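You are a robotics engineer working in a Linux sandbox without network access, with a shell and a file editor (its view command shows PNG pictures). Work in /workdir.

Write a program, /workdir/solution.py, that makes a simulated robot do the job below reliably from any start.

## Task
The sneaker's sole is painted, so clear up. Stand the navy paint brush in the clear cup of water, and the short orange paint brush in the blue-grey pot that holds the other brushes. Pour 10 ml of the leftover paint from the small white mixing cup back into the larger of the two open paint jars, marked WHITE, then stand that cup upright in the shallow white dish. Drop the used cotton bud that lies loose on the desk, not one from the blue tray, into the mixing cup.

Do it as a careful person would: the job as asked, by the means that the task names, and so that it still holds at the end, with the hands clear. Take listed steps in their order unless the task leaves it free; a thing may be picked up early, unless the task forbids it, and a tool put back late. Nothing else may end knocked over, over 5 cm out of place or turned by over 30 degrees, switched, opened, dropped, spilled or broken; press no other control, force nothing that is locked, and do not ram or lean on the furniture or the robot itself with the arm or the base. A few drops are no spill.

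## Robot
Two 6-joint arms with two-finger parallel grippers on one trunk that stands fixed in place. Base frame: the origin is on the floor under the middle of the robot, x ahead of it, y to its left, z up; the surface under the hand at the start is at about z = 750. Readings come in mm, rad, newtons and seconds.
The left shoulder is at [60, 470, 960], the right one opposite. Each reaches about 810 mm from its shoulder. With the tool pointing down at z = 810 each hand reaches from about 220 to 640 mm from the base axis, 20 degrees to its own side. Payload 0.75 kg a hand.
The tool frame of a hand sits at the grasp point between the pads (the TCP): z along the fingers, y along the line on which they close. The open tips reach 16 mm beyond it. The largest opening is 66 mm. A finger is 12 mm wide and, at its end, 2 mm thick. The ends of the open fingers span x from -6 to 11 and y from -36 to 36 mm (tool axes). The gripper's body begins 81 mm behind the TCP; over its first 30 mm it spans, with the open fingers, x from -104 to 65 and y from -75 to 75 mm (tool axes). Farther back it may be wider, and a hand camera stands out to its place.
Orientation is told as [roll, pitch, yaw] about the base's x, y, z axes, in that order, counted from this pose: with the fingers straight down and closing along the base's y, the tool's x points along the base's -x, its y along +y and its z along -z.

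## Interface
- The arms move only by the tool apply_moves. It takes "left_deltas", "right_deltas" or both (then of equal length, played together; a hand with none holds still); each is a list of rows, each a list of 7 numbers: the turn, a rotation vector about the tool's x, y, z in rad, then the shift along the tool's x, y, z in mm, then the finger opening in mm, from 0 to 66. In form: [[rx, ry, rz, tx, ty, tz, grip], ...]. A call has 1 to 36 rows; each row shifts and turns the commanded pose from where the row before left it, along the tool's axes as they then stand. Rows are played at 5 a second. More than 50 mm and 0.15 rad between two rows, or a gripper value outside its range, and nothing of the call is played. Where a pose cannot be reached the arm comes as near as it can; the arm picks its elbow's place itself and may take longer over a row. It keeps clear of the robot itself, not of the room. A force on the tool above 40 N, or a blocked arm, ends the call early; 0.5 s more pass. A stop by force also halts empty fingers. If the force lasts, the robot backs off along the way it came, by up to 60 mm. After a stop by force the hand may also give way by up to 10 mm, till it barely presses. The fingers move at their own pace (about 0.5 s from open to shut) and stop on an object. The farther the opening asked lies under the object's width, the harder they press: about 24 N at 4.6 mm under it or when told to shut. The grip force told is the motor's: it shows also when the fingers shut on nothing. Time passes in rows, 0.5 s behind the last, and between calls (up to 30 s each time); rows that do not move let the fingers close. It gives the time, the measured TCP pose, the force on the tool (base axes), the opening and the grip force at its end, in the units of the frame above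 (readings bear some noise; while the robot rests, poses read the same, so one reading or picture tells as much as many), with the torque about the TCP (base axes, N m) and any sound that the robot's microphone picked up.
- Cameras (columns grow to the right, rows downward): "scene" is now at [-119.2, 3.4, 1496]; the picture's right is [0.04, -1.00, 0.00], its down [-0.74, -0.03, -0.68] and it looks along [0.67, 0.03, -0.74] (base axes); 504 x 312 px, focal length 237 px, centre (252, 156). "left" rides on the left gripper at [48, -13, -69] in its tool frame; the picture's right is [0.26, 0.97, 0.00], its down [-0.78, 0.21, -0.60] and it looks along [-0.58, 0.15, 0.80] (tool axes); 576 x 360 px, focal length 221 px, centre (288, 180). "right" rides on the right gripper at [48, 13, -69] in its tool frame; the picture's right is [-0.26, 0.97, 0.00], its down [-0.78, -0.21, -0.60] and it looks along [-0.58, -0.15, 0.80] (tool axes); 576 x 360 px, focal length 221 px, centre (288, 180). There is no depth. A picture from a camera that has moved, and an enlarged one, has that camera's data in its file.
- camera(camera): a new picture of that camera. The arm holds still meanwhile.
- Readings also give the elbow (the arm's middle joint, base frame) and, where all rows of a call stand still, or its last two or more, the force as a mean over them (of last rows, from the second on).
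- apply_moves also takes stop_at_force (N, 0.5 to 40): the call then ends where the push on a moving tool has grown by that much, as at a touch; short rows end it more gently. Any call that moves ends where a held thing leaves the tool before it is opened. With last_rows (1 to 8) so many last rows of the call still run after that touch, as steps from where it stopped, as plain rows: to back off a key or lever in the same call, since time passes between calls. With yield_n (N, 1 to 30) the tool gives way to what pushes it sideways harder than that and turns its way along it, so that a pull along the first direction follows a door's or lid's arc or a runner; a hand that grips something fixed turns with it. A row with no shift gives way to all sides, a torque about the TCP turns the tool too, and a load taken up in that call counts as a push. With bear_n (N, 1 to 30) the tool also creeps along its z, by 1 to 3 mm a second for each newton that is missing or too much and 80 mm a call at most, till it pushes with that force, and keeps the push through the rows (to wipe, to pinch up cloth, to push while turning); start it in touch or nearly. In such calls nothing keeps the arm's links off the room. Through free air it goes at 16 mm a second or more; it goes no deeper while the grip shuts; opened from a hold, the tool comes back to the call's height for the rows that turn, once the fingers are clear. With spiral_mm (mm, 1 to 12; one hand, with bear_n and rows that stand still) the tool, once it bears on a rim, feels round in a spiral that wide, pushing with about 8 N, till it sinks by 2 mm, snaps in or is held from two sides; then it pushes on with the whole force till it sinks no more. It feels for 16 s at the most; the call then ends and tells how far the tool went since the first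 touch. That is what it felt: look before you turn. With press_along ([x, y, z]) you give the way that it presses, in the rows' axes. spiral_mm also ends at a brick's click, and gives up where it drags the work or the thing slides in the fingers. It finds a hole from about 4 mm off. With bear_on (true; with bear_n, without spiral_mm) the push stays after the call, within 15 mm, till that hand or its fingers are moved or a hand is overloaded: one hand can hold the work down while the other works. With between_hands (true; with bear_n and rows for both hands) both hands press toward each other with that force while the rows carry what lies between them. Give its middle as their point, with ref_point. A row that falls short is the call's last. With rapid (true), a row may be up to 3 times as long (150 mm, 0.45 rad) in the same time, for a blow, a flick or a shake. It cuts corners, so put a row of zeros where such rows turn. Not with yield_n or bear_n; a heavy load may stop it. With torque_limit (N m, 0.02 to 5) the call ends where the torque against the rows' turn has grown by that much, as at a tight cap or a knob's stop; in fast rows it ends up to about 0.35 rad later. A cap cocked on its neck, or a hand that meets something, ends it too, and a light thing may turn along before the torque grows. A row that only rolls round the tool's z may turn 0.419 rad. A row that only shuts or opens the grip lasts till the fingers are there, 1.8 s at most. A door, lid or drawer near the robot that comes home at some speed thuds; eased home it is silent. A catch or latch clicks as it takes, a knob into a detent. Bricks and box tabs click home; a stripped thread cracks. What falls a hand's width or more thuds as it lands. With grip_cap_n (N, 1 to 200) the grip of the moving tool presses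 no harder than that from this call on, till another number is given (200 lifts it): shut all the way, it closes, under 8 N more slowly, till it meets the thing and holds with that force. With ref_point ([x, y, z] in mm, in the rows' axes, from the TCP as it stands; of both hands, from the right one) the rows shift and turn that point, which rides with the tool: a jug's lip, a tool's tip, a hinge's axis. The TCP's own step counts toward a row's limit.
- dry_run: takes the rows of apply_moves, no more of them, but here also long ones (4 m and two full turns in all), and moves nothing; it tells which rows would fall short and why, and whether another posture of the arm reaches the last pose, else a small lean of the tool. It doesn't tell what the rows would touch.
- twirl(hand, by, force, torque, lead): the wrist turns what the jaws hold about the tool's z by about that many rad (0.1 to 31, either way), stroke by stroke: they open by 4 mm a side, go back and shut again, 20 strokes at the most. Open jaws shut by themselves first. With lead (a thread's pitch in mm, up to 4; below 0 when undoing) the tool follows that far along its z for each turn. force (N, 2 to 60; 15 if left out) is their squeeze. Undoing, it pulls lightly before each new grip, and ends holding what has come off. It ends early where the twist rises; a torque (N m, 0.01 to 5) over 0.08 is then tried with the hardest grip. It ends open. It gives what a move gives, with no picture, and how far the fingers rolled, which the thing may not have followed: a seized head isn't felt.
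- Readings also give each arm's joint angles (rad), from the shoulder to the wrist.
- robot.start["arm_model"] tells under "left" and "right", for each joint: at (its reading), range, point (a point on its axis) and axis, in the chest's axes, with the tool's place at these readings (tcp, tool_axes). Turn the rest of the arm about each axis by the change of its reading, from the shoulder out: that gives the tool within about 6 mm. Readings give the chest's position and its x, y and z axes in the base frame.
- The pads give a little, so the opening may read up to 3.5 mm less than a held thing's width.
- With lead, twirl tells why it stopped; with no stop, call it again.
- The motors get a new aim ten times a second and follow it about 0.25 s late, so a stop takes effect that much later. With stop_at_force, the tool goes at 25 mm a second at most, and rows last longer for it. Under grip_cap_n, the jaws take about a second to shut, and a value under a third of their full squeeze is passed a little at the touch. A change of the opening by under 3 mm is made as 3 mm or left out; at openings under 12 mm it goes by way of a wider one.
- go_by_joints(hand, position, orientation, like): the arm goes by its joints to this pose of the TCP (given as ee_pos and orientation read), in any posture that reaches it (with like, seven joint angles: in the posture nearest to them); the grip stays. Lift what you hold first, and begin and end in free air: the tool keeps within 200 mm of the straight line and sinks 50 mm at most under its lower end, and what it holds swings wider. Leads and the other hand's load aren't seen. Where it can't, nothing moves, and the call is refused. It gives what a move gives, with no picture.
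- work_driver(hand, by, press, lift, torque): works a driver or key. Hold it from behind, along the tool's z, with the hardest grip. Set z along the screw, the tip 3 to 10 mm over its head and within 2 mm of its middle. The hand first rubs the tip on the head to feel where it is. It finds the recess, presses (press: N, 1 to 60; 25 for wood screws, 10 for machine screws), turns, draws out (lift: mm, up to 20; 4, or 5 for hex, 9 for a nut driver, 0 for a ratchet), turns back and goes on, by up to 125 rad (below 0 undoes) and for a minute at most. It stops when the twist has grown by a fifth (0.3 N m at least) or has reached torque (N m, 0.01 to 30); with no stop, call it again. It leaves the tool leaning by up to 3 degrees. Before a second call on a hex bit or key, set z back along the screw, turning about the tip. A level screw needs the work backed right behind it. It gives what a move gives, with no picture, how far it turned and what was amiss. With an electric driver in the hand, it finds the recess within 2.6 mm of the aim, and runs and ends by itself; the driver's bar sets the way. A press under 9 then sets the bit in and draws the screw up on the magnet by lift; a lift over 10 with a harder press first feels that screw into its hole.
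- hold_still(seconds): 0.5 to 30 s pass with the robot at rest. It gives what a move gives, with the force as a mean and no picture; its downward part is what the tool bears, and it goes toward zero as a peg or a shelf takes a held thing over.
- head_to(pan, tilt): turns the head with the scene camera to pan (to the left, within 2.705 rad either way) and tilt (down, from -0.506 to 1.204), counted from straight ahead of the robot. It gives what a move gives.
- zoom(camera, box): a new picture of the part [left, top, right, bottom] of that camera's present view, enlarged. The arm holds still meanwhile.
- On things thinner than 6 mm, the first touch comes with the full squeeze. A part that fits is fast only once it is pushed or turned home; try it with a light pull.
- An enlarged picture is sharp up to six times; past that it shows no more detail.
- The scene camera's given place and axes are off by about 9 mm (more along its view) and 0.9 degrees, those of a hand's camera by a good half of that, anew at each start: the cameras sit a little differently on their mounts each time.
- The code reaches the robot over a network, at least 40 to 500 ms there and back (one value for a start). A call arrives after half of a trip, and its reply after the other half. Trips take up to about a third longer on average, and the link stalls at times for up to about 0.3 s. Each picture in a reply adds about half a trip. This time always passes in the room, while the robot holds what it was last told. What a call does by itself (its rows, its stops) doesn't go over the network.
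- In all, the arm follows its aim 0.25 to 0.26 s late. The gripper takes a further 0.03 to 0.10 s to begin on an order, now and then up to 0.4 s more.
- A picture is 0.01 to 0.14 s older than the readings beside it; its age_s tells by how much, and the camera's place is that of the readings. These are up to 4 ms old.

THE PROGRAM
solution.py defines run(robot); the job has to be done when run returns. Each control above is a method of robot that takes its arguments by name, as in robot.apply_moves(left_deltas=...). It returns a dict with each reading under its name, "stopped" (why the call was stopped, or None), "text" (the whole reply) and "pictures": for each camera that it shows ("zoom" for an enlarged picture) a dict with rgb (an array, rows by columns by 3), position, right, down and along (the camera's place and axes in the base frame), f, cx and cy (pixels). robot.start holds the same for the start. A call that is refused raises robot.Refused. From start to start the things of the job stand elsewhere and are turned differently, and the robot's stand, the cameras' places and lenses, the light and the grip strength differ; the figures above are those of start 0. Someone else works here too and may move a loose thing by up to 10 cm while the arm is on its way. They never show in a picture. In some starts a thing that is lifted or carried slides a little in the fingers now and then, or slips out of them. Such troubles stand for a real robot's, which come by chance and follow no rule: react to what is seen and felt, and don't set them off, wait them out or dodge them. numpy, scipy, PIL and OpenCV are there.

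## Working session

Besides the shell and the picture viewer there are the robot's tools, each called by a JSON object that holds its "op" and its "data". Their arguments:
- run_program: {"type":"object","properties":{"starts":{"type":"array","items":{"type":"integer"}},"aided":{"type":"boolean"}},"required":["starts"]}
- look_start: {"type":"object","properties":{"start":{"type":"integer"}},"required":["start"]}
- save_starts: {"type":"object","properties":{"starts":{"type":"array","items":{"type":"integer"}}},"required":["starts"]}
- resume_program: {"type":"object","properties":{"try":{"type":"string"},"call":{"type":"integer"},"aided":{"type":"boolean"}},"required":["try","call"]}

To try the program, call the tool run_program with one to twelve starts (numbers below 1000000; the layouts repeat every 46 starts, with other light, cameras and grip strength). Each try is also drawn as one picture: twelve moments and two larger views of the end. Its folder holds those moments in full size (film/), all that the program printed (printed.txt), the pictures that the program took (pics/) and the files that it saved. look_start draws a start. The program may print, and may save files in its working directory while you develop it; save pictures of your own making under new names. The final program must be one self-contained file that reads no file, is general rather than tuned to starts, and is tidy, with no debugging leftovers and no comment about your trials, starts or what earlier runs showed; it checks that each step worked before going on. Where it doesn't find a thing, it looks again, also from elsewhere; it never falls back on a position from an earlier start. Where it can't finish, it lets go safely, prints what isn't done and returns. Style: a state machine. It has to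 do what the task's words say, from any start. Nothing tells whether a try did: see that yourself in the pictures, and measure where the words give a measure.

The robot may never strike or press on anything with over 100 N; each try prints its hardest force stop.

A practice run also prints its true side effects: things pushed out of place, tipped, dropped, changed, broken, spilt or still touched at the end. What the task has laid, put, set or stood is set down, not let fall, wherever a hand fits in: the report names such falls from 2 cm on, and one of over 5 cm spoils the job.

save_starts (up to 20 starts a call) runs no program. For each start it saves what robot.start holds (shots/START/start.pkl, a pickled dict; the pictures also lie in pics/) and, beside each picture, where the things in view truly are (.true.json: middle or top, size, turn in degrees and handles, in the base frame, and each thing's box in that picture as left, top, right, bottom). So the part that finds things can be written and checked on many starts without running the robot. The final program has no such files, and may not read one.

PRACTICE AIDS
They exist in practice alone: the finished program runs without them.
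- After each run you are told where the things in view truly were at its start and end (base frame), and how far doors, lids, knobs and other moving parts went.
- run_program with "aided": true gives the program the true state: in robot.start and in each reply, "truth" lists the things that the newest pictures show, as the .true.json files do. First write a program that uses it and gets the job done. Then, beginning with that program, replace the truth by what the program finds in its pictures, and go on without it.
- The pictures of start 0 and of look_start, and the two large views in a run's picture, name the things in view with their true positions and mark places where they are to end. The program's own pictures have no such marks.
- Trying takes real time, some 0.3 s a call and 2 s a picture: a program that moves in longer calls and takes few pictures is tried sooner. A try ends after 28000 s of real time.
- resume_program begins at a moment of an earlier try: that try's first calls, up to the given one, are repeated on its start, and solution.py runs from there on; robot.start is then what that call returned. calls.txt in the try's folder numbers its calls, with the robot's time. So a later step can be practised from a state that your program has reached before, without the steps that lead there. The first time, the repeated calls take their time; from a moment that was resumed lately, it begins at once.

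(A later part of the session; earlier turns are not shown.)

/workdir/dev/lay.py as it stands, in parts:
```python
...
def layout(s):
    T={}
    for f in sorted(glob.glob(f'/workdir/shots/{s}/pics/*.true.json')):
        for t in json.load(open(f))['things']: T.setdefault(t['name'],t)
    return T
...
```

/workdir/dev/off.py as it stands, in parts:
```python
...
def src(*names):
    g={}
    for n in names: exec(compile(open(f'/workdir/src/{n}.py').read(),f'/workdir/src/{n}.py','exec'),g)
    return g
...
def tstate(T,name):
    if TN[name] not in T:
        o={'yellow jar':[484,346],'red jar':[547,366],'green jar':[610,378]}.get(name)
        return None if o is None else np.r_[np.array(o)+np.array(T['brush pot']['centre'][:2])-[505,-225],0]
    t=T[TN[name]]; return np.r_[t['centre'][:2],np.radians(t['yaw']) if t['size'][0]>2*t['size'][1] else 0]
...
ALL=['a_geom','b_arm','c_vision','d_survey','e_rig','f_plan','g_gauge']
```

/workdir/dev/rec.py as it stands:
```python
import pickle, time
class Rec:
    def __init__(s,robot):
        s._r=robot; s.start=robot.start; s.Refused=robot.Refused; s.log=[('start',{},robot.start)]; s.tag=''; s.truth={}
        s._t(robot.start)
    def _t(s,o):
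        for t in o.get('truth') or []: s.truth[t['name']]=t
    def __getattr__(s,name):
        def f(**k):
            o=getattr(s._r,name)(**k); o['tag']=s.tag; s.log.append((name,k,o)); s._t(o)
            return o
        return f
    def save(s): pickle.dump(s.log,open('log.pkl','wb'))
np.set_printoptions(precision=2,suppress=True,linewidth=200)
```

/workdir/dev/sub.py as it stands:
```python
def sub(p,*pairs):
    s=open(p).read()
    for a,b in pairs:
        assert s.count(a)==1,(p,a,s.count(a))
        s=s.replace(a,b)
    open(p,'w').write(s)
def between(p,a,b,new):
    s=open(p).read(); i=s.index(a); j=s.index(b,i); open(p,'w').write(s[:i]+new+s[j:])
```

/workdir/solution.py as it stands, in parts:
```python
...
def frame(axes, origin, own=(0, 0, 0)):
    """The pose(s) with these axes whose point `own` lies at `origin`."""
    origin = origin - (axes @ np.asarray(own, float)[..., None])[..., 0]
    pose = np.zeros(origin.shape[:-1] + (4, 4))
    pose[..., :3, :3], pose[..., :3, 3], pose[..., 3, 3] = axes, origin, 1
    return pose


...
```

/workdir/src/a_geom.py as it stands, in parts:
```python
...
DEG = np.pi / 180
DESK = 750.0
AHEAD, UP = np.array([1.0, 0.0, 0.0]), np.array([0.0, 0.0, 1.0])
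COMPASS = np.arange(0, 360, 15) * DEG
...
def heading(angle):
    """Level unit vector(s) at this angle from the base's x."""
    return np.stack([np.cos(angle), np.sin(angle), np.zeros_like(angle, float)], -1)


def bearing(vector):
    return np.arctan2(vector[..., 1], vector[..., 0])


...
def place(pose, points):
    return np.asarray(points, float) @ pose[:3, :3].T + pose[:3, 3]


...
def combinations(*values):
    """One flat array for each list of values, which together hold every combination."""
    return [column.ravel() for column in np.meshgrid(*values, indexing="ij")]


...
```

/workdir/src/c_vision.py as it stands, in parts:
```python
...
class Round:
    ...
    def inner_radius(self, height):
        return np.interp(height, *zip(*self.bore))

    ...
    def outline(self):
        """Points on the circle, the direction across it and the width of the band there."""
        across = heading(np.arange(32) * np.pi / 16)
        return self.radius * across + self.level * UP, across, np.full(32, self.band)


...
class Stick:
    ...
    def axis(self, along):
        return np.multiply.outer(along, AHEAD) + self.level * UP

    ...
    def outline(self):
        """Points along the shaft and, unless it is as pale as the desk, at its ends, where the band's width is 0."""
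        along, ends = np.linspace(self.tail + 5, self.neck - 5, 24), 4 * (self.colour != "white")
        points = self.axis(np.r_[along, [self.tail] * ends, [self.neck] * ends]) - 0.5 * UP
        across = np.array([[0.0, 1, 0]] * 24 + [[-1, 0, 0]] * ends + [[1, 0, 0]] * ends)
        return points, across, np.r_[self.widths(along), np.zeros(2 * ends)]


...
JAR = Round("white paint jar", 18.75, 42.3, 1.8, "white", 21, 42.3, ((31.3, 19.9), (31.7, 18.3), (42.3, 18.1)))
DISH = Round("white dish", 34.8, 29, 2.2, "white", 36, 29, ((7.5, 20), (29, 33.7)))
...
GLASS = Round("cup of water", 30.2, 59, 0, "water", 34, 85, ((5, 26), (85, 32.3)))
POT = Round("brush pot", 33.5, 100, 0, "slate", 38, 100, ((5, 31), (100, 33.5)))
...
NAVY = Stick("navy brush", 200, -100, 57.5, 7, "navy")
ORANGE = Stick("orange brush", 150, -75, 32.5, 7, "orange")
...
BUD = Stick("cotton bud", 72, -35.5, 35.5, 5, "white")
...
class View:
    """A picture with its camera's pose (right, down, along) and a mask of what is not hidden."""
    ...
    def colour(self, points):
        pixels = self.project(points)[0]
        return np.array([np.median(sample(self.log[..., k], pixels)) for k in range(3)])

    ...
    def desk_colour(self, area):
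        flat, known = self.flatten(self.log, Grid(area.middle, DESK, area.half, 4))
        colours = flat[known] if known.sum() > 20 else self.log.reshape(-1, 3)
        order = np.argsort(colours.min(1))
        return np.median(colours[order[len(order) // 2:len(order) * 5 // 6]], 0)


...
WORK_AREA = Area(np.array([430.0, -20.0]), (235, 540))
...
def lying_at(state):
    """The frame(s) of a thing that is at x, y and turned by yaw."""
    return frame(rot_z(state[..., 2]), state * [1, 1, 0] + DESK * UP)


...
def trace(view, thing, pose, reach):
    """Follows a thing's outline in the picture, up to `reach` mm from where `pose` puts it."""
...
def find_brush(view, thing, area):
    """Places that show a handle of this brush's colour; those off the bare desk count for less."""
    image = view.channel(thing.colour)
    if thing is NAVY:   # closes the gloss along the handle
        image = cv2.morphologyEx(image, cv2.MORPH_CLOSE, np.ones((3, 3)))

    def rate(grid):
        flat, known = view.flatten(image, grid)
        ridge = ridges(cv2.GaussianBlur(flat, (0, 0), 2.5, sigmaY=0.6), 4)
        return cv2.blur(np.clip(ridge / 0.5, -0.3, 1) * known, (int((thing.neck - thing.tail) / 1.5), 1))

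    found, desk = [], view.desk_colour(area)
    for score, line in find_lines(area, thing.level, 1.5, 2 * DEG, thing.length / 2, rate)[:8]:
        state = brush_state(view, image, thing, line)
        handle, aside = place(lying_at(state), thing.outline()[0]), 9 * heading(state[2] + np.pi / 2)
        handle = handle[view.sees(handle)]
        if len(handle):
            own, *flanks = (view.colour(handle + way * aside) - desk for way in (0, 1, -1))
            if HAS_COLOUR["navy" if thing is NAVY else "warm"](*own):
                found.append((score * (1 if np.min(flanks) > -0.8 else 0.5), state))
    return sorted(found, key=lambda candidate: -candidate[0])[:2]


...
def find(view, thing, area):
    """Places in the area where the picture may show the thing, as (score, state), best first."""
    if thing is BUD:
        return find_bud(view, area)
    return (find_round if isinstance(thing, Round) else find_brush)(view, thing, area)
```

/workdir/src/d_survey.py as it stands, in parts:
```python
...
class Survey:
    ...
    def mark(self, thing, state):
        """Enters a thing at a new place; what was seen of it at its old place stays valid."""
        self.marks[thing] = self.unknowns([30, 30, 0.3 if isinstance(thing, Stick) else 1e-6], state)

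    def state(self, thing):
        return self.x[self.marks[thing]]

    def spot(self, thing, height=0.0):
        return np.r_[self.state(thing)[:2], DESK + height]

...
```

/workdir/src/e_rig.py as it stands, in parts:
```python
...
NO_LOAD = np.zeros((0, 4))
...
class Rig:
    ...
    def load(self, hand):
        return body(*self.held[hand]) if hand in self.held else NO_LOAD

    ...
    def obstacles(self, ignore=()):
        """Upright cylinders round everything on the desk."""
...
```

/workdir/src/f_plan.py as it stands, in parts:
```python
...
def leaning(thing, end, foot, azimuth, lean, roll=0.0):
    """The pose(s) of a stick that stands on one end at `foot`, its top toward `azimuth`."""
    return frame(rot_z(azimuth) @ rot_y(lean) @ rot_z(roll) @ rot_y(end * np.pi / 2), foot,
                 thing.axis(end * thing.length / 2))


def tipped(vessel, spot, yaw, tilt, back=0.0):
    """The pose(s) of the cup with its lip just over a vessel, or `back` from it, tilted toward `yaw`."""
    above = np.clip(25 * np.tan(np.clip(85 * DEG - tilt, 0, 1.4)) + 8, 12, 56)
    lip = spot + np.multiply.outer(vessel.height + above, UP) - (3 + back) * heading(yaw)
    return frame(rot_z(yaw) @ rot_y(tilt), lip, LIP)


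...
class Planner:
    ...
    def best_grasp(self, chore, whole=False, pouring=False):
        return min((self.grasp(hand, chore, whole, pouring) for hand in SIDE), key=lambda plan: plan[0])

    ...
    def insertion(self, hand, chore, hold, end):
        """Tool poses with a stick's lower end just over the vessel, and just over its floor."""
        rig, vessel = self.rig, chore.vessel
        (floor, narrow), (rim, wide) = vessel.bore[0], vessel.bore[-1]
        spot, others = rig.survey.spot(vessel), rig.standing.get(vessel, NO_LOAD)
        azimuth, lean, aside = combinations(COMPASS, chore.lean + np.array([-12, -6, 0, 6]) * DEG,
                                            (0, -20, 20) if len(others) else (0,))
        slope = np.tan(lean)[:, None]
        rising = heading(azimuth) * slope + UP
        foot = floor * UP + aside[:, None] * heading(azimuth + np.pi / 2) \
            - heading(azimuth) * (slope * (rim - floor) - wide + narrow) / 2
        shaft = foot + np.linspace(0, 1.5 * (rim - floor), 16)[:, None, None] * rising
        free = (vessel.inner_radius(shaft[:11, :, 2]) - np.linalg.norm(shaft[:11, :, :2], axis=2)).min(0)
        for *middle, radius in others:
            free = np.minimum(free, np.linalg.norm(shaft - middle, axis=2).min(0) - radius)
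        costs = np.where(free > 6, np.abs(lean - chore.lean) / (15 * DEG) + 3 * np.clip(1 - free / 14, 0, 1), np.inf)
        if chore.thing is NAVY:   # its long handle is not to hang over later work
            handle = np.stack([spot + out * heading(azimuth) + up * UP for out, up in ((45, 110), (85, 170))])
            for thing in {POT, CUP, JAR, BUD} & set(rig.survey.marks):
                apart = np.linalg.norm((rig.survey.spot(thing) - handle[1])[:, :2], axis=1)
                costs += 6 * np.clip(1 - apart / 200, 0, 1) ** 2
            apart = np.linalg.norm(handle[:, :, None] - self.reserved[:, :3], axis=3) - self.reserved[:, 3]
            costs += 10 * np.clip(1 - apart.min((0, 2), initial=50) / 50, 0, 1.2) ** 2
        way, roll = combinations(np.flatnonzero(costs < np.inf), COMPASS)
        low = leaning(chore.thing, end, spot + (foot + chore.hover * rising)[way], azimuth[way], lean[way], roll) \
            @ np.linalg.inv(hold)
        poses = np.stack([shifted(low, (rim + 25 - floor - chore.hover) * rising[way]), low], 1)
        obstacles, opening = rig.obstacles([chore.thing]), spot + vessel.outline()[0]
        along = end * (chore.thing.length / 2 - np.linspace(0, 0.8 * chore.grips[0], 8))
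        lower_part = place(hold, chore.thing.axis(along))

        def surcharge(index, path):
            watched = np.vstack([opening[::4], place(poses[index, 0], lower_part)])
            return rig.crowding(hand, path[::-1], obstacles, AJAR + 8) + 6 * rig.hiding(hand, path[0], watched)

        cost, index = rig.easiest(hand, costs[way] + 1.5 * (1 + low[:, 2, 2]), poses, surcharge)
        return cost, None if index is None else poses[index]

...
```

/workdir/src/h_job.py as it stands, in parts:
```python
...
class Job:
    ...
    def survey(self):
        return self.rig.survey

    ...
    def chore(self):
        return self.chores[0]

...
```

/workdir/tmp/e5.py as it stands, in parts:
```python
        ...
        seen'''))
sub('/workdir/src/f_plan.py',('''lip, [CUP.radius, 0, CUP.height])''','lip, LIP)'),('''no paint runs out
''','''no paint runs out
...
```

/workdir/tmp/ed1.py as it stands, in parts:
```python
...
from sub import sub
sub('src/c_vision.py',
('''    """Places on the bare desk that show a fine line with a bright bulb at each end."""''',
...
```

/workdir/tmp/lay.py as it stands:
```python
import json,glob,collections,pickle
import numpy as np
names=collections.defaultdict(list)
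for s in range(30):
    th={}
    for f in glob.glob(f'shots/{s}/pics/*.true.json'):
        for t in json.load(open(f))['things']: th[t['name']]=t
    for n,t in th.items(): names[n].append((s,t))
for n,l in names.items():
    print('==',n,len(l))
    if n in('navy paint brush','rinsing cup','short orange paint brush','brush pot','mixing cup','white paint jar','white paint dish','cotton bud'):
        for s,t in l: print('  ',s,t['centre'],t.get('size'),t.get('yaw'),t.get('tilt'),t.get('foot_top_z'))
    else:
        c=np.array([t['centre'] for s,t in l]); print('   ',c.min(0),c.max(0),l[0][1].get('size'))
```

```bash
cd /workdir && cat > tmp/mg2.py <<'E'
from off import *
G=src(*ALL); globals().update(G)
import os
if not os.path.exists('tmp/pots.pkl'):
    R=[]
    for f in sorted(glob.glob('runs/*/log.pkl')):
        if f[5:8]<'025': continue
        L=pickle.load(open(f,'rb'))
        for n,k,o in L:
            N=o.get('note')
            if not N or 'watch' not in o.get('tag','') or not N.get('held'): continue
            (h,(name,H)),=N['held'].items()
            if name!='orange brush' or 'brush pot' not in N['marks']: continue
            P=N['tools'][h]@H; ends=place(P,ORANGE.axis([-75,75]))-np.r_[N['marks']['brush pot'][:2],DESK]
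            if ends[0,2]>100: R.append((f,ends,N['standing']['brush pot'])); break
    pickle.dump(R,open('tmp/pots.pkl','wb'))
R=pickle.load(open('tmp/pots.pkl','rb'))
floor,narrow,rim,wide=5,31,100,33.5
out={}
for f,ends,others in R:
    if not len(others): continue
    d=ends[1]-ends[0]; az=np.round(bearing(d)/DEG/15)*15*DEG; lean=(np.round((np.degrees(np.arctan(np.hypot(*d[:2])/d[2]))-4)/6)*6+4)*DEG
    aside=np.round(ends[0]@heading(az+np.pi/2)/20)*20; slope=np.tan(lean); rising=heading(az)*slope+UP
    foot=floor*UP+aside*heading(az+np.pi/2)-heading(az)*(slope*(rim-floor)-wide+narrow)/2
    top=foot+120*rising
    for sa,ss in((1,1),(0,1),(0,.8),(0,.6),(.8,.8),(.6,.6),(.4,.4)):
        e=sa*(top@heading(az))*heading(az)+ss*aside*heading(az+np.pi/2)+125*UP
        tips=np.linspace(e,foot,13); S=(tips[:,None]+np.linspace(0,142,16)[:,None]*rising).reshape(-1,3)
        fo=(np.linalg.norm(S[:,None]-others[:,:3],axis=2)-others[:,3]).min(); g=wide-np.hypot(*(e+(foot-e)*25/120)[:2])
        out.setdefault((sa,ss),[]).append((g,fo,abs(aside)))
for k,v in out.items():
    v=np.array(v); print(k,'gate',np.percentile(v[:,0],[0,25,50,100]).round(1),'others',np.percentile(v[:,1],[0,10,25,50,75]).round(1),v[:,2].mean())
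E
./py tmp/mg2.py
```

```text
(1, 1) gate [ 8.6  8.6  8.6 13. ] others [6.1 6.1 6.6 6.7 7.7] 20.0
(0, 1) gate [13.3 13.3 13.3 13.5] others [6.1 6.1 6.6 6.7 7.6] 20.0
(0, 0.8) gate [16.5 16.5 16.5 16.7] others [5.8 6.1 6.5 6.6 7.3] 20.0
(0, 0.6) gate [19.6 19.6 19.6 19.8] others [4.  5.2 6.1 6.3 6.5] 20.0
(0.8, 0.8) gate [13.2 13.2 13.2 16.3] others [5.5 5.8 5.9 6.  6.8] 20.0
(0.6, 0.6) gate [17.7 17.7 17.7 19.6] others [4.3 4.5 5.  5.2 6. ] 20.0
(0.4, 0.4) gate [22.1 22.1 22.1 22.9] others [2.7 3.2 4.4 4.5 5. ] 20.0
```

```bash
cd /workdir && cp -r src old/src_043 && ./py - <<'E'
from sub import *
p='src/f_plan.py'
sub(p,('''def tipped(vessel, spot''','''def ways_in(chore, others):
    """Costs of the ways for a stick into its vessel, past the balls `others`; for each its lean and the lean's azimuth,
    and where in the vessel's frame its lower end starts, well inside the rim, and where it stops."""
    (floor, narrow), (rim, wide) = chore.vessel.bore[0], chore.vessel.bore[-1]
    azimuth, lean, aside = combinations(COMPASS, chore.lean + np.array([-12, -6, 0, 6]) * DEG,
                                        (0, -20, 20) if len(others) else (0,))
    slope, aside = np.tan(lean)[:, None], aside[:, None] * heading(azimuth + np.pi / 2)
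    rising = heading(azimuth) * slope + UP
    entry = (rim + 25) * UP + 0.75 * aside
    foot = floor * UP + aside - heading(azimuth) * (slope * (rim - floor) - wide + narrow) / 2
    shaft = np.linspace(0, 1.5 * (rim - floor), 16)[:, None, None] * rising
    inside, swept = foot + shaft[:11], np.vstack([point + shaft for point in np.linspace(entry, foot, 9)])
    free = (chore.vessel.inner_radius(inside[..., 2]) - np.linalg.norm(inside[..., :2], axis=2)).min(0)
    for *middle, radius in others:
        free = np.minimum(free, np.linalg.norm(swept - middle, axis=2).min(0) - radius)
    costs = np.where(free > 6, np.abs(lean - chore.lean) / (15 * DEG) + 3 * np.clip(1 - free / 14, 0, 1), np.inf)
    return costs, lean, azimuth, entry, foot + chore.hover * rising


def tipped(vessel, spot'''))
between(p,'''        rig, vessel = self.rig, chore.vessel
        (floor, narrow)''','''        if chore.thing is NAVY:   # its long''','''        rig, vessel, spot = self.rig, chore.vessel, self.rig.survey.spot(chore.vessel)
        costs, lean, azimuth, *stops = ways_in(chore, rig.standing.get(vessel, NO_LOAD))
''')
between(p,'''        low = leaning(chore.thing, end, spot + (foot''','''        obstacles, opening = rig.obstacles([chore.thing])''','''        poses = np.stack([leaning(chore.thing, end, spot + stop[way], azimuth[way], lean[way], roll)
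                          for stop in stops], 1) @ np.linalg.inv(hold)
''')
sub(p,("1.5 * (1 + low[:, 2, 2])","1.5 * (1 + poses[:, 0, 2, 2])"))
E
sed -n '/def insertion/,/def facing/p' src/f_plan.py
cat > tmp/cl.py <<'E'
from off import *
import json
from PIL import Image
G=src(*ALL); globals().update(G)
def mos(r,n):
    T=[np.array(Image.open(glob.glob(f'runs/{r}/pics/{k:03d}_*.png')[0]).convert('RGB')) for k in range(n,n+6)]
    p=json.load(open(glob.glob(f'runs/{r}/pics/{n:03d}_*.json')[0])); p['rgb']=np.vstack([np.hstack(T[:3]),np.hstack(T[3:])]); return View(p)
if __name__=='__main__':
  for n in (56,183,222,228,234,264,270):
    v=mos('046_start149',n); desk=v.desk_colour(WORK_AREA); print(n)
    for sc,st in find(v,NAVY,WORK_AREA):
        h,a=place(lying_at(st),NAVY.outline()[0]),9*heading(st[2]+np.pi/2)
        print('  ',round(sc,2),st,trace(v,NAVY,lying_at(st),4.).quality,[(v.colour(h+w*a)-desk).round(2) for w in(0,1,-1)])
E
./py tmp/cl.py
```

```text
    def insertion(self, hand, chore, hold, end):
        """Tool poses with a stick's lower end just over the vessel, and just over its floor."""
        rig, vessel, spot = self.rig, chore.vessel, self.rig.survey.spot(chore.vessel)
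        costs, lean, azimuth, *stops = ways_in(chore, rig.standing.get(vessel, NO_LOAD))
        if chore.thing is NAVY:   # its long handle is not to hang over later work
            handle = np.stack([spot + out * heading(azimuth) + up * UP for out, up in ((45, 110), (85, 170))])
            for thing in {POT, CUP, JAR, BUD} & set(rig.survey.marks):
                apart = np.linalg.norm((rig.survey.spot(thing) - handle[1])[:, :2], axis=1)
                costs += 6 * np.clip(1 - apart / 200, 0, 1) ** 2
            apart = np.linalg.norm(handle[:, :, None] - self.reserved[:, :3], axis=3) - self.reserved[:, 3]
            costs += 10 * np.clip(1 - apart.min((0, 2), initial=50) / 50, 0, 1.2) ** 2
        way, roll = combinations(np.flatnonzero(costs < np.inf), COMPASS)
        poses = np.stack([leaning(chore.thing, end, spot + stop[way], azimuth[way], lean[way], roll)
                          for stop in stops], 1) @ np.linalg.inv(hold)
        obstacles, opening = rig.obstacles([chore.thing]), spot + vessel.outline()[0]
        along = end * (chore.thing.length / 2 - np.linspace(0, 0.8 * chore.grips[0], 8))
        lower_part = place(hold, chore.thing.axis(along))

        def surcharge(index, path):
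            watched = np.vstack([opening[::4], place(poses[index, 0], lower_part)])
            return rig.crowding(hand, path[::-1], obstacles, AJAR + 8) + 6 * rig.hiding(hand, path[0], watched)

        cost, index = rig.easiest(hand, costs[way] + 1.5 * (1 + poses[:, 0, 2, 2]), poses, surcharge)
        return cost, None if index is None else poses[index]

    def facing(self, hand, hold, vessel, working):
56
   1.0 [ 348.38 -198.91    2.34] 0.996176 [array([-1.45, -1.44, -1.18], dtype=float32), array([-0.17, -0.16, -0.15], dtype=float32), array([-0.13, -0.13, -0.13], dtype=float32)]
   0.7 [293.27 -30.5    2.02] 0.61388147 [array([-0.53, -0.57, -0.57], dtype=float32), array([-0.12, -0.13, -0.13], dtype=float32), array([-0.09, -0.12, -0.14], dtype=float32)]
183
   0.72 [661.04  97.61   3.98] 0.82710564 [array([-0.97, -0.95, -0.81], dtype=float32), array([-0.15, -0.13, -0.12], dtype=float32), array([-0.32, -0.3 , -0.29], dtype=float32)]
   0.43 [282.68 -14.52   2.06] 0.62849015 [array([-0.49, -0.52, -0.52], dtype=float32), array([-0.13, -0.14, -0.14], dtype=float32), array([-0.09, -0.18, -0.2 ], dtype=float32)]
222
   0.72 [661.04  97.61   3.98] 0.83557034 [array([-0.95, -0.92, -0.79], dtype=float32), array([-0.15, -0.11, -0.11], dtype=float32), array([-0.32, -0.3 , -0.3 ], dtype=float32)]
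   0.34 [540.86 286.98   1.64] 0.74488103 [array([-1.25, -1.04, -0.57], dtype=float32), array([-0.02, -0.02, -0.01], dtype=float32), array([-0.91, -0.77, -0.36], dtype=float32)]
228
   0.73 [660.37  96.87   3.98] 0.81939906 [array([-0.95, -0.92, -0.8 ], dtype=float32), array([-0.14, -0.11, -0.1 ], dtype=float32), array([-0.3 , -0.28, -0.27], dtype=float32)]
   0.35 [542.63 261.54   1.64] 0.73722905 [array([-1.27, -1.06, -0.58], dtype=float32), array([-0.02, -0.02, -0.01], dtype=float32), array([-0.88, -0.75, -0.37], dtype=float32)]Traceback (most recent call last):
  File "/workdir/tmp/cl.py", line 10, in <module>
    v=mos('046_start149',n); desk=v.desk_colour(WORK_AREA); print(n)
  File "/workdir/tmp/cl.py", line 6, in mos
    T=[np.array(Image.open(glob.glob(f'runs/{r}/pics/{k:03d}_*.png')[0]).convert('RGB')) for k in range(n,n+6)]
                           ~~~~~~~~~~~~~~~~~~~~~~~~~~~~~~~~~~~~~~~~~^^^
IndexError: list index out of range
```

```bash
cd /workdir && ./py - <<'E'
from sub import *
sub('src/c_vision.py',('''                found.append((score * (1 if np.min(flanks) > -0.8 else 0.5), state))
''','''                bare = np.min(flanks) > -0.8 and np.ptp(flanks, axis=1).max() < 0.3
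                found.append((score * (1 if bare else 0.5), state))
'''))
E
nproc; ls shots | sort -n | tr '\n' ' '
cat > tmp/cl2.py <<'E'
from off import *
import json,re,os
from PIL import Image
from multiprocessing import Pool
cv2.setNumThreads(1)
def ld(d):
    g={}
    for n in ALL: exec(compile(open(f'{d}/{n}.py').read(),n,'exec'),g)
    return g
A,B=ld('old/src_043'),ld('src')
def one(r):
    F=sorted(glob.glob(f'{r}/pics/*_zoom.json')); J=[(int(os.path.basename(f)[:3]),json.load(open(f))) for f in F]
    J=[(n,j) for n,j in J if j['position'][2]>1400]; out=[]; i=0; k=0
    while i+5<len(J) and k<4:
        if J[i+5][0]-J[i][0]==5 and J[i][1]['cx']>J[i+1][1]['cx']>J[i+2][1]['cx'] and J[i][1]['cx']==J[i+3][1]['cx']:
            T=[np.array(Image.open(f'{r}/pics/{n:03d}_zoom.png').convert('RGB')) for n,_ in J[i:i+6]]
            p=dict(J[i][1],rgb=np.vstack([np.hstack(T[:3]),np.hstack(T[3:])])); i+=6; k+=1
            if k in(2,3): continue
            for th in('NAVY','ORANGE'):
                a,b=([(round(float(s),2),st.round().astype(int).tolist()[:2]) for s,st in g['find'](g['View'](p),g[th],g['WORK_AREA']) if s>.3] for g in(A,B))
                out.append((r[5:],J[i-6][0],th,a,b))
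        else: i+=1
    return out
if __name__=='__main__':
    R=sum(Pool(4).map(one,sorted(glob.glob('runs/04[3-6]_*'))),[]); print(len(R))
    for x in R:
        if x[3]!=x[4]: print(x)
E
time ./py tmp/cl2.py
```

```text
2
0 1 2 3 4 5 6 7 8 9 10 11 12 13 14 15 16 17 18 19 20 21 22 23 24 25 26 27 28 29 184
('043_start79', 173, 'NAVY', [(0.51, [486, 176]), (0.41, [483, 159])], [])
('043_start84', 179, 'NAVY', [(0.49, [497, 137]), (0.35, [498, 137])], [(0.35, [498, 137])])
('043_start86', 175, 'NAVY', [(0.61, [532, 149]), (0.4, [530, 147])], [(0.36, [532, 160]), (0.3, [532, 149])])
('044_start105', 167, 'NAVY', [(0.82, [573, -250]), (0.59, [573, -252])], [(0.41, [573, -250]), (0.34, [507, 94])])
('044_start110', 166, 'NAVY', [(0.55, [547, 118]), (0.31, [548, 118])], [(0.31, [548, 118])])
('044_start91', 176, 'NAVY', [(0.42, [492, 138]), (0.37, [495, 180])], [(0.37, [495, 180]), (0.35, [509, -100])])
('045_start117', 173, 'NAVY', [(0.6, [599, 42]), (0.41, [538, 250])], [(0.6, [599, 42]), (0.35, [538, 250])])
('045_start121', 170, 'NAVY', [(1.0, [692, -244]), (1.0, [657, -232])], [(1.0, [657, -232]), (0.7, [627, -221])])
('046_start239', 179, 'NAVY', [(1.0, [616, -247]), (0.83, [565, -228])], [(0.83, [565, -228]), (0.52, [589, -236])])
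real	8m21.483s
user	16m14.814s
sys	0m10.145s
```

```bash
cd /workdir && cat > tmp/pl.py <<'E'
from off import *
import lay,time
from multiprocessing import Pool
cv2.setNumThreads(1)
def ld(d):
    g={}
    for n in ALL: exec(compile(open(f'{d}/{n}.py').read(),n,'exec'),g)
    return g
GS=[ld('old/src_043'),ld('src')]
POTS=[o for f,e,o in pickle.load(open('tmp/pots.pkl','rb')) if len(o)]
C0=GS[0]['clutter_columns'](GS[0]['View'](pickle.load(open('tmp/head1.pkl','rb'))))
def one(s):
    T=lay.layout(s); line=f'{s:2d} '
    for c in(0,1,3):
      for g in GS:
        class R: start=pickle.load(open('/workdir/shots/0/start.pkl','rb'))
        rig=g['Rig'](R()); rig.wide=g['View'](pickle.load(open("tmp/head1.pkl","rb")))
        C=C0.copy(); C[:,:2]+=np.array(T['brush pot']['centre'][:2])-[505,-325]
        for th in [g[k] for k in'CUP JAR DISH GLASS POT NAVY ORANGE BUD'.split()]+g['CAPS']:
            st=tstate(T,th.name)
            if st is not None:
                if c==3 and th in(g['CUP'],g['NAVY'],g['ORANGE']): continue
                rig.survey.mark(g['CUP_IN_DISH'] if c==3 and th is g['DISH'] else th,st)
                if th not in g['CAPS']: rig.unseen=g['outside'](rig.unseen,st,150)
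        rig.clutter=C[np.hypot(*(C[:,:2]-rig.survey.state(g['POT'])[:2]).T)>50]; rig.standing[g['POT']]=POTS[s%len(POTS)]
        ch=g['CHORES'][c]
        if ch.thing not in rig.survey.marks: line+='  -  '; continue
        t=time.process_time(); cost,gr=g['Planner'](rig).best_grasp(ch,True); line+=' %5.1f%s(%.0fs)'%(cost,gr.hand[0] if gr else '-',time.process_time()-t)
      line+=' |'
    return line
if __name__=='__main__':
    g=GS[1]; print('feasible ways in pot',np.percentile([np.isfinite(g['ways_in'](g['CHORES'][1],o)[0]).sum() for o in POTS],[0,5,25,50,100]))
    for l in Pool(2).imap(one,range(30)): print(l,flush=True)
E
OMP_NUM_THREADS=1 timeout 560 ./py tmp/pl.py
```

```text
feasible ways in pot [ 3.  4. 19. 20. 38.]
 0    1.9r(1s)   1.9r(1s) |   7.8r(2s)   7.9r(2s) |   8.2l(3s)   8.2l(3s) |
 1    1.9r(0s)   2.0r(0s) |   3.9r(3s)   4.0r(4s) |   8.8r(0s)   8.8r(0s) |
 2    4.4r(1s)   4.1r(1s) |   5.6r(2s)   5.6r(2s) |   3.4l(1s)   3.4l(1s) |
 3    3.7r(1s)   3.7r(1s) |   5.2r(3s)   5.2r(3s) |   4.1l(1s)   4.1l(1s) |
 4    3.8r(2s)   3.8r(2s) |   6.3r(3s)   6.4r(3s) |   4.9l(0s)   4.9l(0s) |
 5    1.9r(1s)   1.8r(1s) |   6.6r(2s)   6.6r(3s) |   3.3l(4s)   3.3l(4s) |
 6    1.2r(1s)   1.3r(1s) |   8.5r(1s)   8.5r(3s) |  -    -   |
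 7    5.8r(1s)   5.8r(2s) |  12.9r(2s)  12.9r(2s) |   4.0l(4s)   3.7l(4s) |
 8    2.2r(0s)   2.2r(1s) |   inf-(0s)   inf-(0s) |  18.1l(2s)  18.1l(1s) |
 9    6.5r(1s)   6.8r(1s) |   4.5r(2s)   4.6r(2s) |   3.8r(2s)   3.6r(2s) |
10    2.4r(2s)   2.4r(2s) |   6.1r(2s)   6.1r(2s) |   4.3r(1s)   4.1r(1s) |
11    3.1r(0s)   3.5r(0s) |   5.2r(2s)   5.2r(3s) |   5.3l(2s)   5.3l(2s) |
12    1.7r(1s)   1.7r(1s) |   5.7r(3s)   5.8r(3s) |  11.5r(1s)  11.5r(1s) |
13    2.2r(1s)   2.2r(2s) |   6.1r(4s)   6.2r(4s) |   5.1r(1s)   5.0r(1s) |
14   10.4r(2s)  10.7r(2s) |   4.3r(4s)   4.4r(4s) |   7.4l(2s)   7.4l(2s) |
15    1.7r(1s)   1.7r(1s) |   6.8r(2s)   6.8r(3s) |   5.3l(1s)   5.4l(1s) |
16    6.8r(2s)   7.0r(2s) |   4.2r(2s)   4.3r(3s) |   3.5l(4s)   3.5l(4s) |
17    2.6r(1s)   2.7r(1s) |   3.9r(3s)   4.0r(4s) |   9.2l(1s)   9.2l(2s) |
18    1.6r(1s)   1.6r(1s) |   inf-(1s)   inf-(1s) |  -    -   |
19    3.1r(1s)   3.1r(1s) |   9.3r(1s)   9.4r(1s) |  10.2l(2s)  10.2l(2s) |
20    2.3r(0s)   2.3r(0s) |   inf-(1s)   inf-(1s) |   5.5l(3s)   5.5l(3s) |
21    1.4r(1s)   1.4r(1s) |   4.6r(2s)   4.6r(4s) |   3.5l(1s)   3.5l(1s) |
22    3.9r(1s)   3.9r(1s) |   4.7r(4s)   4.7r(4s) |  12.4l(2s)  12.4l(2s) |
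23   10.0r(2s)  10.0r(2s) |   4.2r(3s)   4.2r(3s) |  10.8r(2s)  10.7r(2s) |
24    2.3r(1s)   2.3r(1s) |   4.8r(3s)   4.9r(3s) |  -    -   |
25    1.2l(1s)   1.2l(1s) |   5.1r(2s)   5.3r(2s) |  -    -   |
26    1.3r(2s)   1.3r(2s) |   inf-(2s)   inf-(2s) |   3.8l(2s)   3.8l(2s) |
27    1.3r(2s)   1.3r(2s) |  12.6r(2s)   8.1r(3s) |   3.1l(4s)   3.0l(4s) |
28    5.0r(0s)   4.5r(0s) |   4.1r(3s)   4.1r(3s) |   3.7l(4s)   3.7l(5s) |
29    1.7r(2s)   1.7r(1s) |   7.4r(2s)   7.4r(2s) |  -    -   |
```

```bash
cd /workdir && cat > tmp/pl2.py <<'E'
from off import *
import inspect
s=''.join(open(f'src/{n}.py').read() for n in ALL)
POTS=[o for f,e,o in pickle.load(open('tmp/pots.pkl','rb')) if len(o)]
for name,t in (('old',s.replace('np.linspace(entry, foot, 9)','[foot]')),('0.75',s),('0.85',s.replace('0.75 * aside','0.85 * aside')),('1.0',s.replace('0.75 * aside','aside'))):
    g={}; exec(t,g); print(name,sorted(int(np.isfinite(g['ways_in'](g['CHORES'][1],o)[0]).sum()) for o in POTS))
E
./py tmp/pl2.py
```

```text
old [16, 19, 19, 19, 19, 19, 19, 19, 29, 29, 29, 29, 29, 29, 29, 29, 29, 29, 29, 29, 29, 29, 30, 31, 31, 38, 44, 44, 44, 44, 44, 44, 44, 44, 44, 44, 44, 44, 46, 48, 48, 48, 48, 48, 58, 58, 58, 58, 58, 60]
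0.75 [3, 4, 4, 4, 4, 4, 4, 4, 18, 18, 18, 18, 19, 19, 19, 19, 19, 19, 19, 19, 19, 19, 19, 19, 19, 21, 21, 21, 21, 21, 22, 22, 22, 22, 22, 22, 22, 22, 23, 23, 23, 23, 23, 28, 37, 37, 38, 38, 38, 38]
0.85 [9, 9, 9, 9, 9, 9, 9, 10, 19, 19, 19, 19, 20, 20, 20, 20, 20, 20, 20, 20, 20, 20, 20, 20, 20, 28, 29, 29, 29, 29, 29, 29, 29, 29, 29, 29, 29, 30, 30, 30, 30, 30, 30, 30, 39, 39, 40, 40, 40, 40]
1.0 [12, 13, 13, 13, 14, 14, 14, 14, 22, 22, 22, 22, 22, 22, 23, 23, 23, 23, 23, 23, 24, 24, 24, 24, 24, 30, 34, 34, 34, 34, 34, 34, 34, 36, 36, 36, 36, 36, 36, 36, 36, 36, 36, 37, 45, 45, 45, 46, 47, 47]
```

```bash
cd /workdir && ./py - <<'E'
from sub import *
sub('src/f_plan.py',('0.75 * aside','0.8 * aside'),('np.where(free > 6, np.abs(lean','np.where(free > 5, np.abs(lean'),
('''    """Costs of the ways for a stick into its vessel, past the balls `others`; for each its lean and the lean's azimuth,
    and where in the vessel's frame its lower end starts, well inside the rim, and where it stops."""
''','''    """The ways for a stick into its vessel, past the balls `others`, in the vessel's frame.

    Gives costs, leans and their azimuths, and where the lower end starts, well inside the rim, and where it stops.
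    """
'''))
E
./py tmp/pl2.py | head -2; ./mk; ./py tmp/lint.py; awk 'length>120' solution.py; diff old/clean_043.py solution.py; ./mk dev/rec.py dev/j1.py
```

```text
old [26, 27, 27, 27, 27, 27, 27, 27, 33, 34, 35, 35, 35, 35, 35, 35, 35, 35, 35, 35, 35, 45, 46, 46, 46, 51, 57, 57, 57, 57, 57, 58, 58, 58, 58, 58, 58, 58, 58, 58, 58, 58, 58, 58, 64, 65, 65, 65, 65, 65]
0.75 [16, 16, 16, 16, 16, 16, 16, 16, 22, 23, 23, 23, 23, 23, 23, 23, 23, 23, 23, 24, 24, 25, 25, 26, 26, 31, 37, 37, 37, 37, 37, 37, 37, 38, 38, 38, 38, 38, 40, 40, 40, 40, 40, 40, 45, 45, 45, 46, 48, 48]
once: []
unused top: []
attr never read []
undefined set()
705c705,706
<                 found.append((score * (1 if np.min(flanks) > -0.8 else 0.5), state))
---
>                 bare = np.min(flanks) > -0.8 and np.ptp(flanks, axis=1).max() < 0.3
>                 found.append((score * (1 if bare else 0.5), state))
1416a1418,1438
> def ways_in(chore, others):
>     """The ways for a stick into its vessel, past the balls `others`, in the vessel's frame.
> 
>     Gives costs, leans and their azimuths, and where the lower end starts, well inside the rim, and where it stops.
>     """
>     (floor, narrow), (rim, wide) = chore.vessel.bore[0], chore.vessel.bore[-1]
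>     azimuth, lean, aside = combinations(COMPASS, chore.lean + np.array([-12, -6, 0, 6]) * DEG,
>                                         (0, -20, 20) if len(others) else (0,))
>     slope, aside = np.tan(lean)[:, None], aside[:, None] * heading(azimuth + np.pi / 2)
>     rising = heading(azimuth) * slope + UP
>     entry = (rim + 25) * UP + 0.8 * aside
>     foot = floor * UP + aside - heading(azimuth) * (slope * (rim - floor) - wide + narrow) / 2
>     shaft = np.linspace(0, 1.5 * (rim - floor), 16)[:, None, None] * rising
>     inside, swept = foot + shaft[:11], np.vstack([point + shaft for point in np.linspace(entry, foot, 9)])
>     free = (chore.vessel.inner_radius(inside[..., 2]) - np.linalg.norm(inside[..., :2], axis=2)).min(0)
>     for *middle, radius in others:
>         free = np.minimum(free, np.linalg.norm(swept - middle, axis=2).min(0) - radius)
>     costs = np.where(free > 5, np.abs(lean - chore.lean) / (15 * DEG) + 3 * np.clip(1 - free / 14, 0, 1), np.inf)
>     return costs, lean, azimuth, entry, foot + chore.hover * rising
> 
> 
1478,1491c1500,1501
<         rig, vessel = self.rig, chore.vessel
<         (floor, narrow), (rim, wide) = vessel.bore[0], vessel.bore[-1]
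<         spot, others = rig.survey.spot(vessel), rig.standing.get(vessel, NO_LOAD)
<         azimuth, lean, aside = combinations(COMPASS, chore.lean + np.array([-12, -6, 0, 6]) * DEG,
<                                             (0, -20, 20) if len(others) else (0,))
<         slope = np.tan(lean)[:, None]
<         rising = heading(azimuth) * slope + UP
<         foot = floor * UP + aside[:, None] * heading(azimuth + np.pi / 2) \
<             - heading(azimuth) * (slope * (rim - floor) - wide + narrow) / 2
<         shaft = foot + np.linspace(0, 1.5 * (rim - floor), 16)[:, None, None] * rising
<         free = (vessel.inner_radius(shaft[:11, :, 2]) - np.linalg.norm(shaft[:11, :, :2], axis=2)).min(0)
<         for *middle, radius in others:
<             free = np.minimum(free, np.linalg.norm(shaft - middle, axis=2).min(0) - radius)
<         costs = np.where(free > 6, np.abs(lean - chore.lean) / (15 * DEG) + 3 * np.clip(1 - free / 14, 0, 1), np.inf)
---
>         rig, vessel, spot = self.rig, chore.vessel, self.rig.survey.spot(chore.vessel)
>         costs, lean, azimuth, *stops = ways_in(chore, rig.standing.get(vessel, NO_LOAD))
1500,1502c1510,1511
<         low = leaning(chore.thing, end, spot + (foot + chore.hover * rising)[way], azimuth[way], lean[way], roll) \
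<             @ np.linalg.inv(hold)
<         poses = np.stack([shifted(low, (rim + 25 - floor - chore.hover) * rising[way]), low], 1)
---
>         poses = np.stack([leaning(chore.thing, end, spot + stop[way], azimuth[way], lean[way], roll)
>                           for stop in stops], 1) @ np.linalg.inv(hold)
1511c1520
<         cost, index = rig.easiest(hand, costs[way] + 1.5 * (1 + low[:, 2, 2]), poses, surcharge)
---
>         cost, index = rig.easiest(hand, costs[way] + 1.5 * (1 + poses[:, 0, 2, 2]), poses, surcharge)
```

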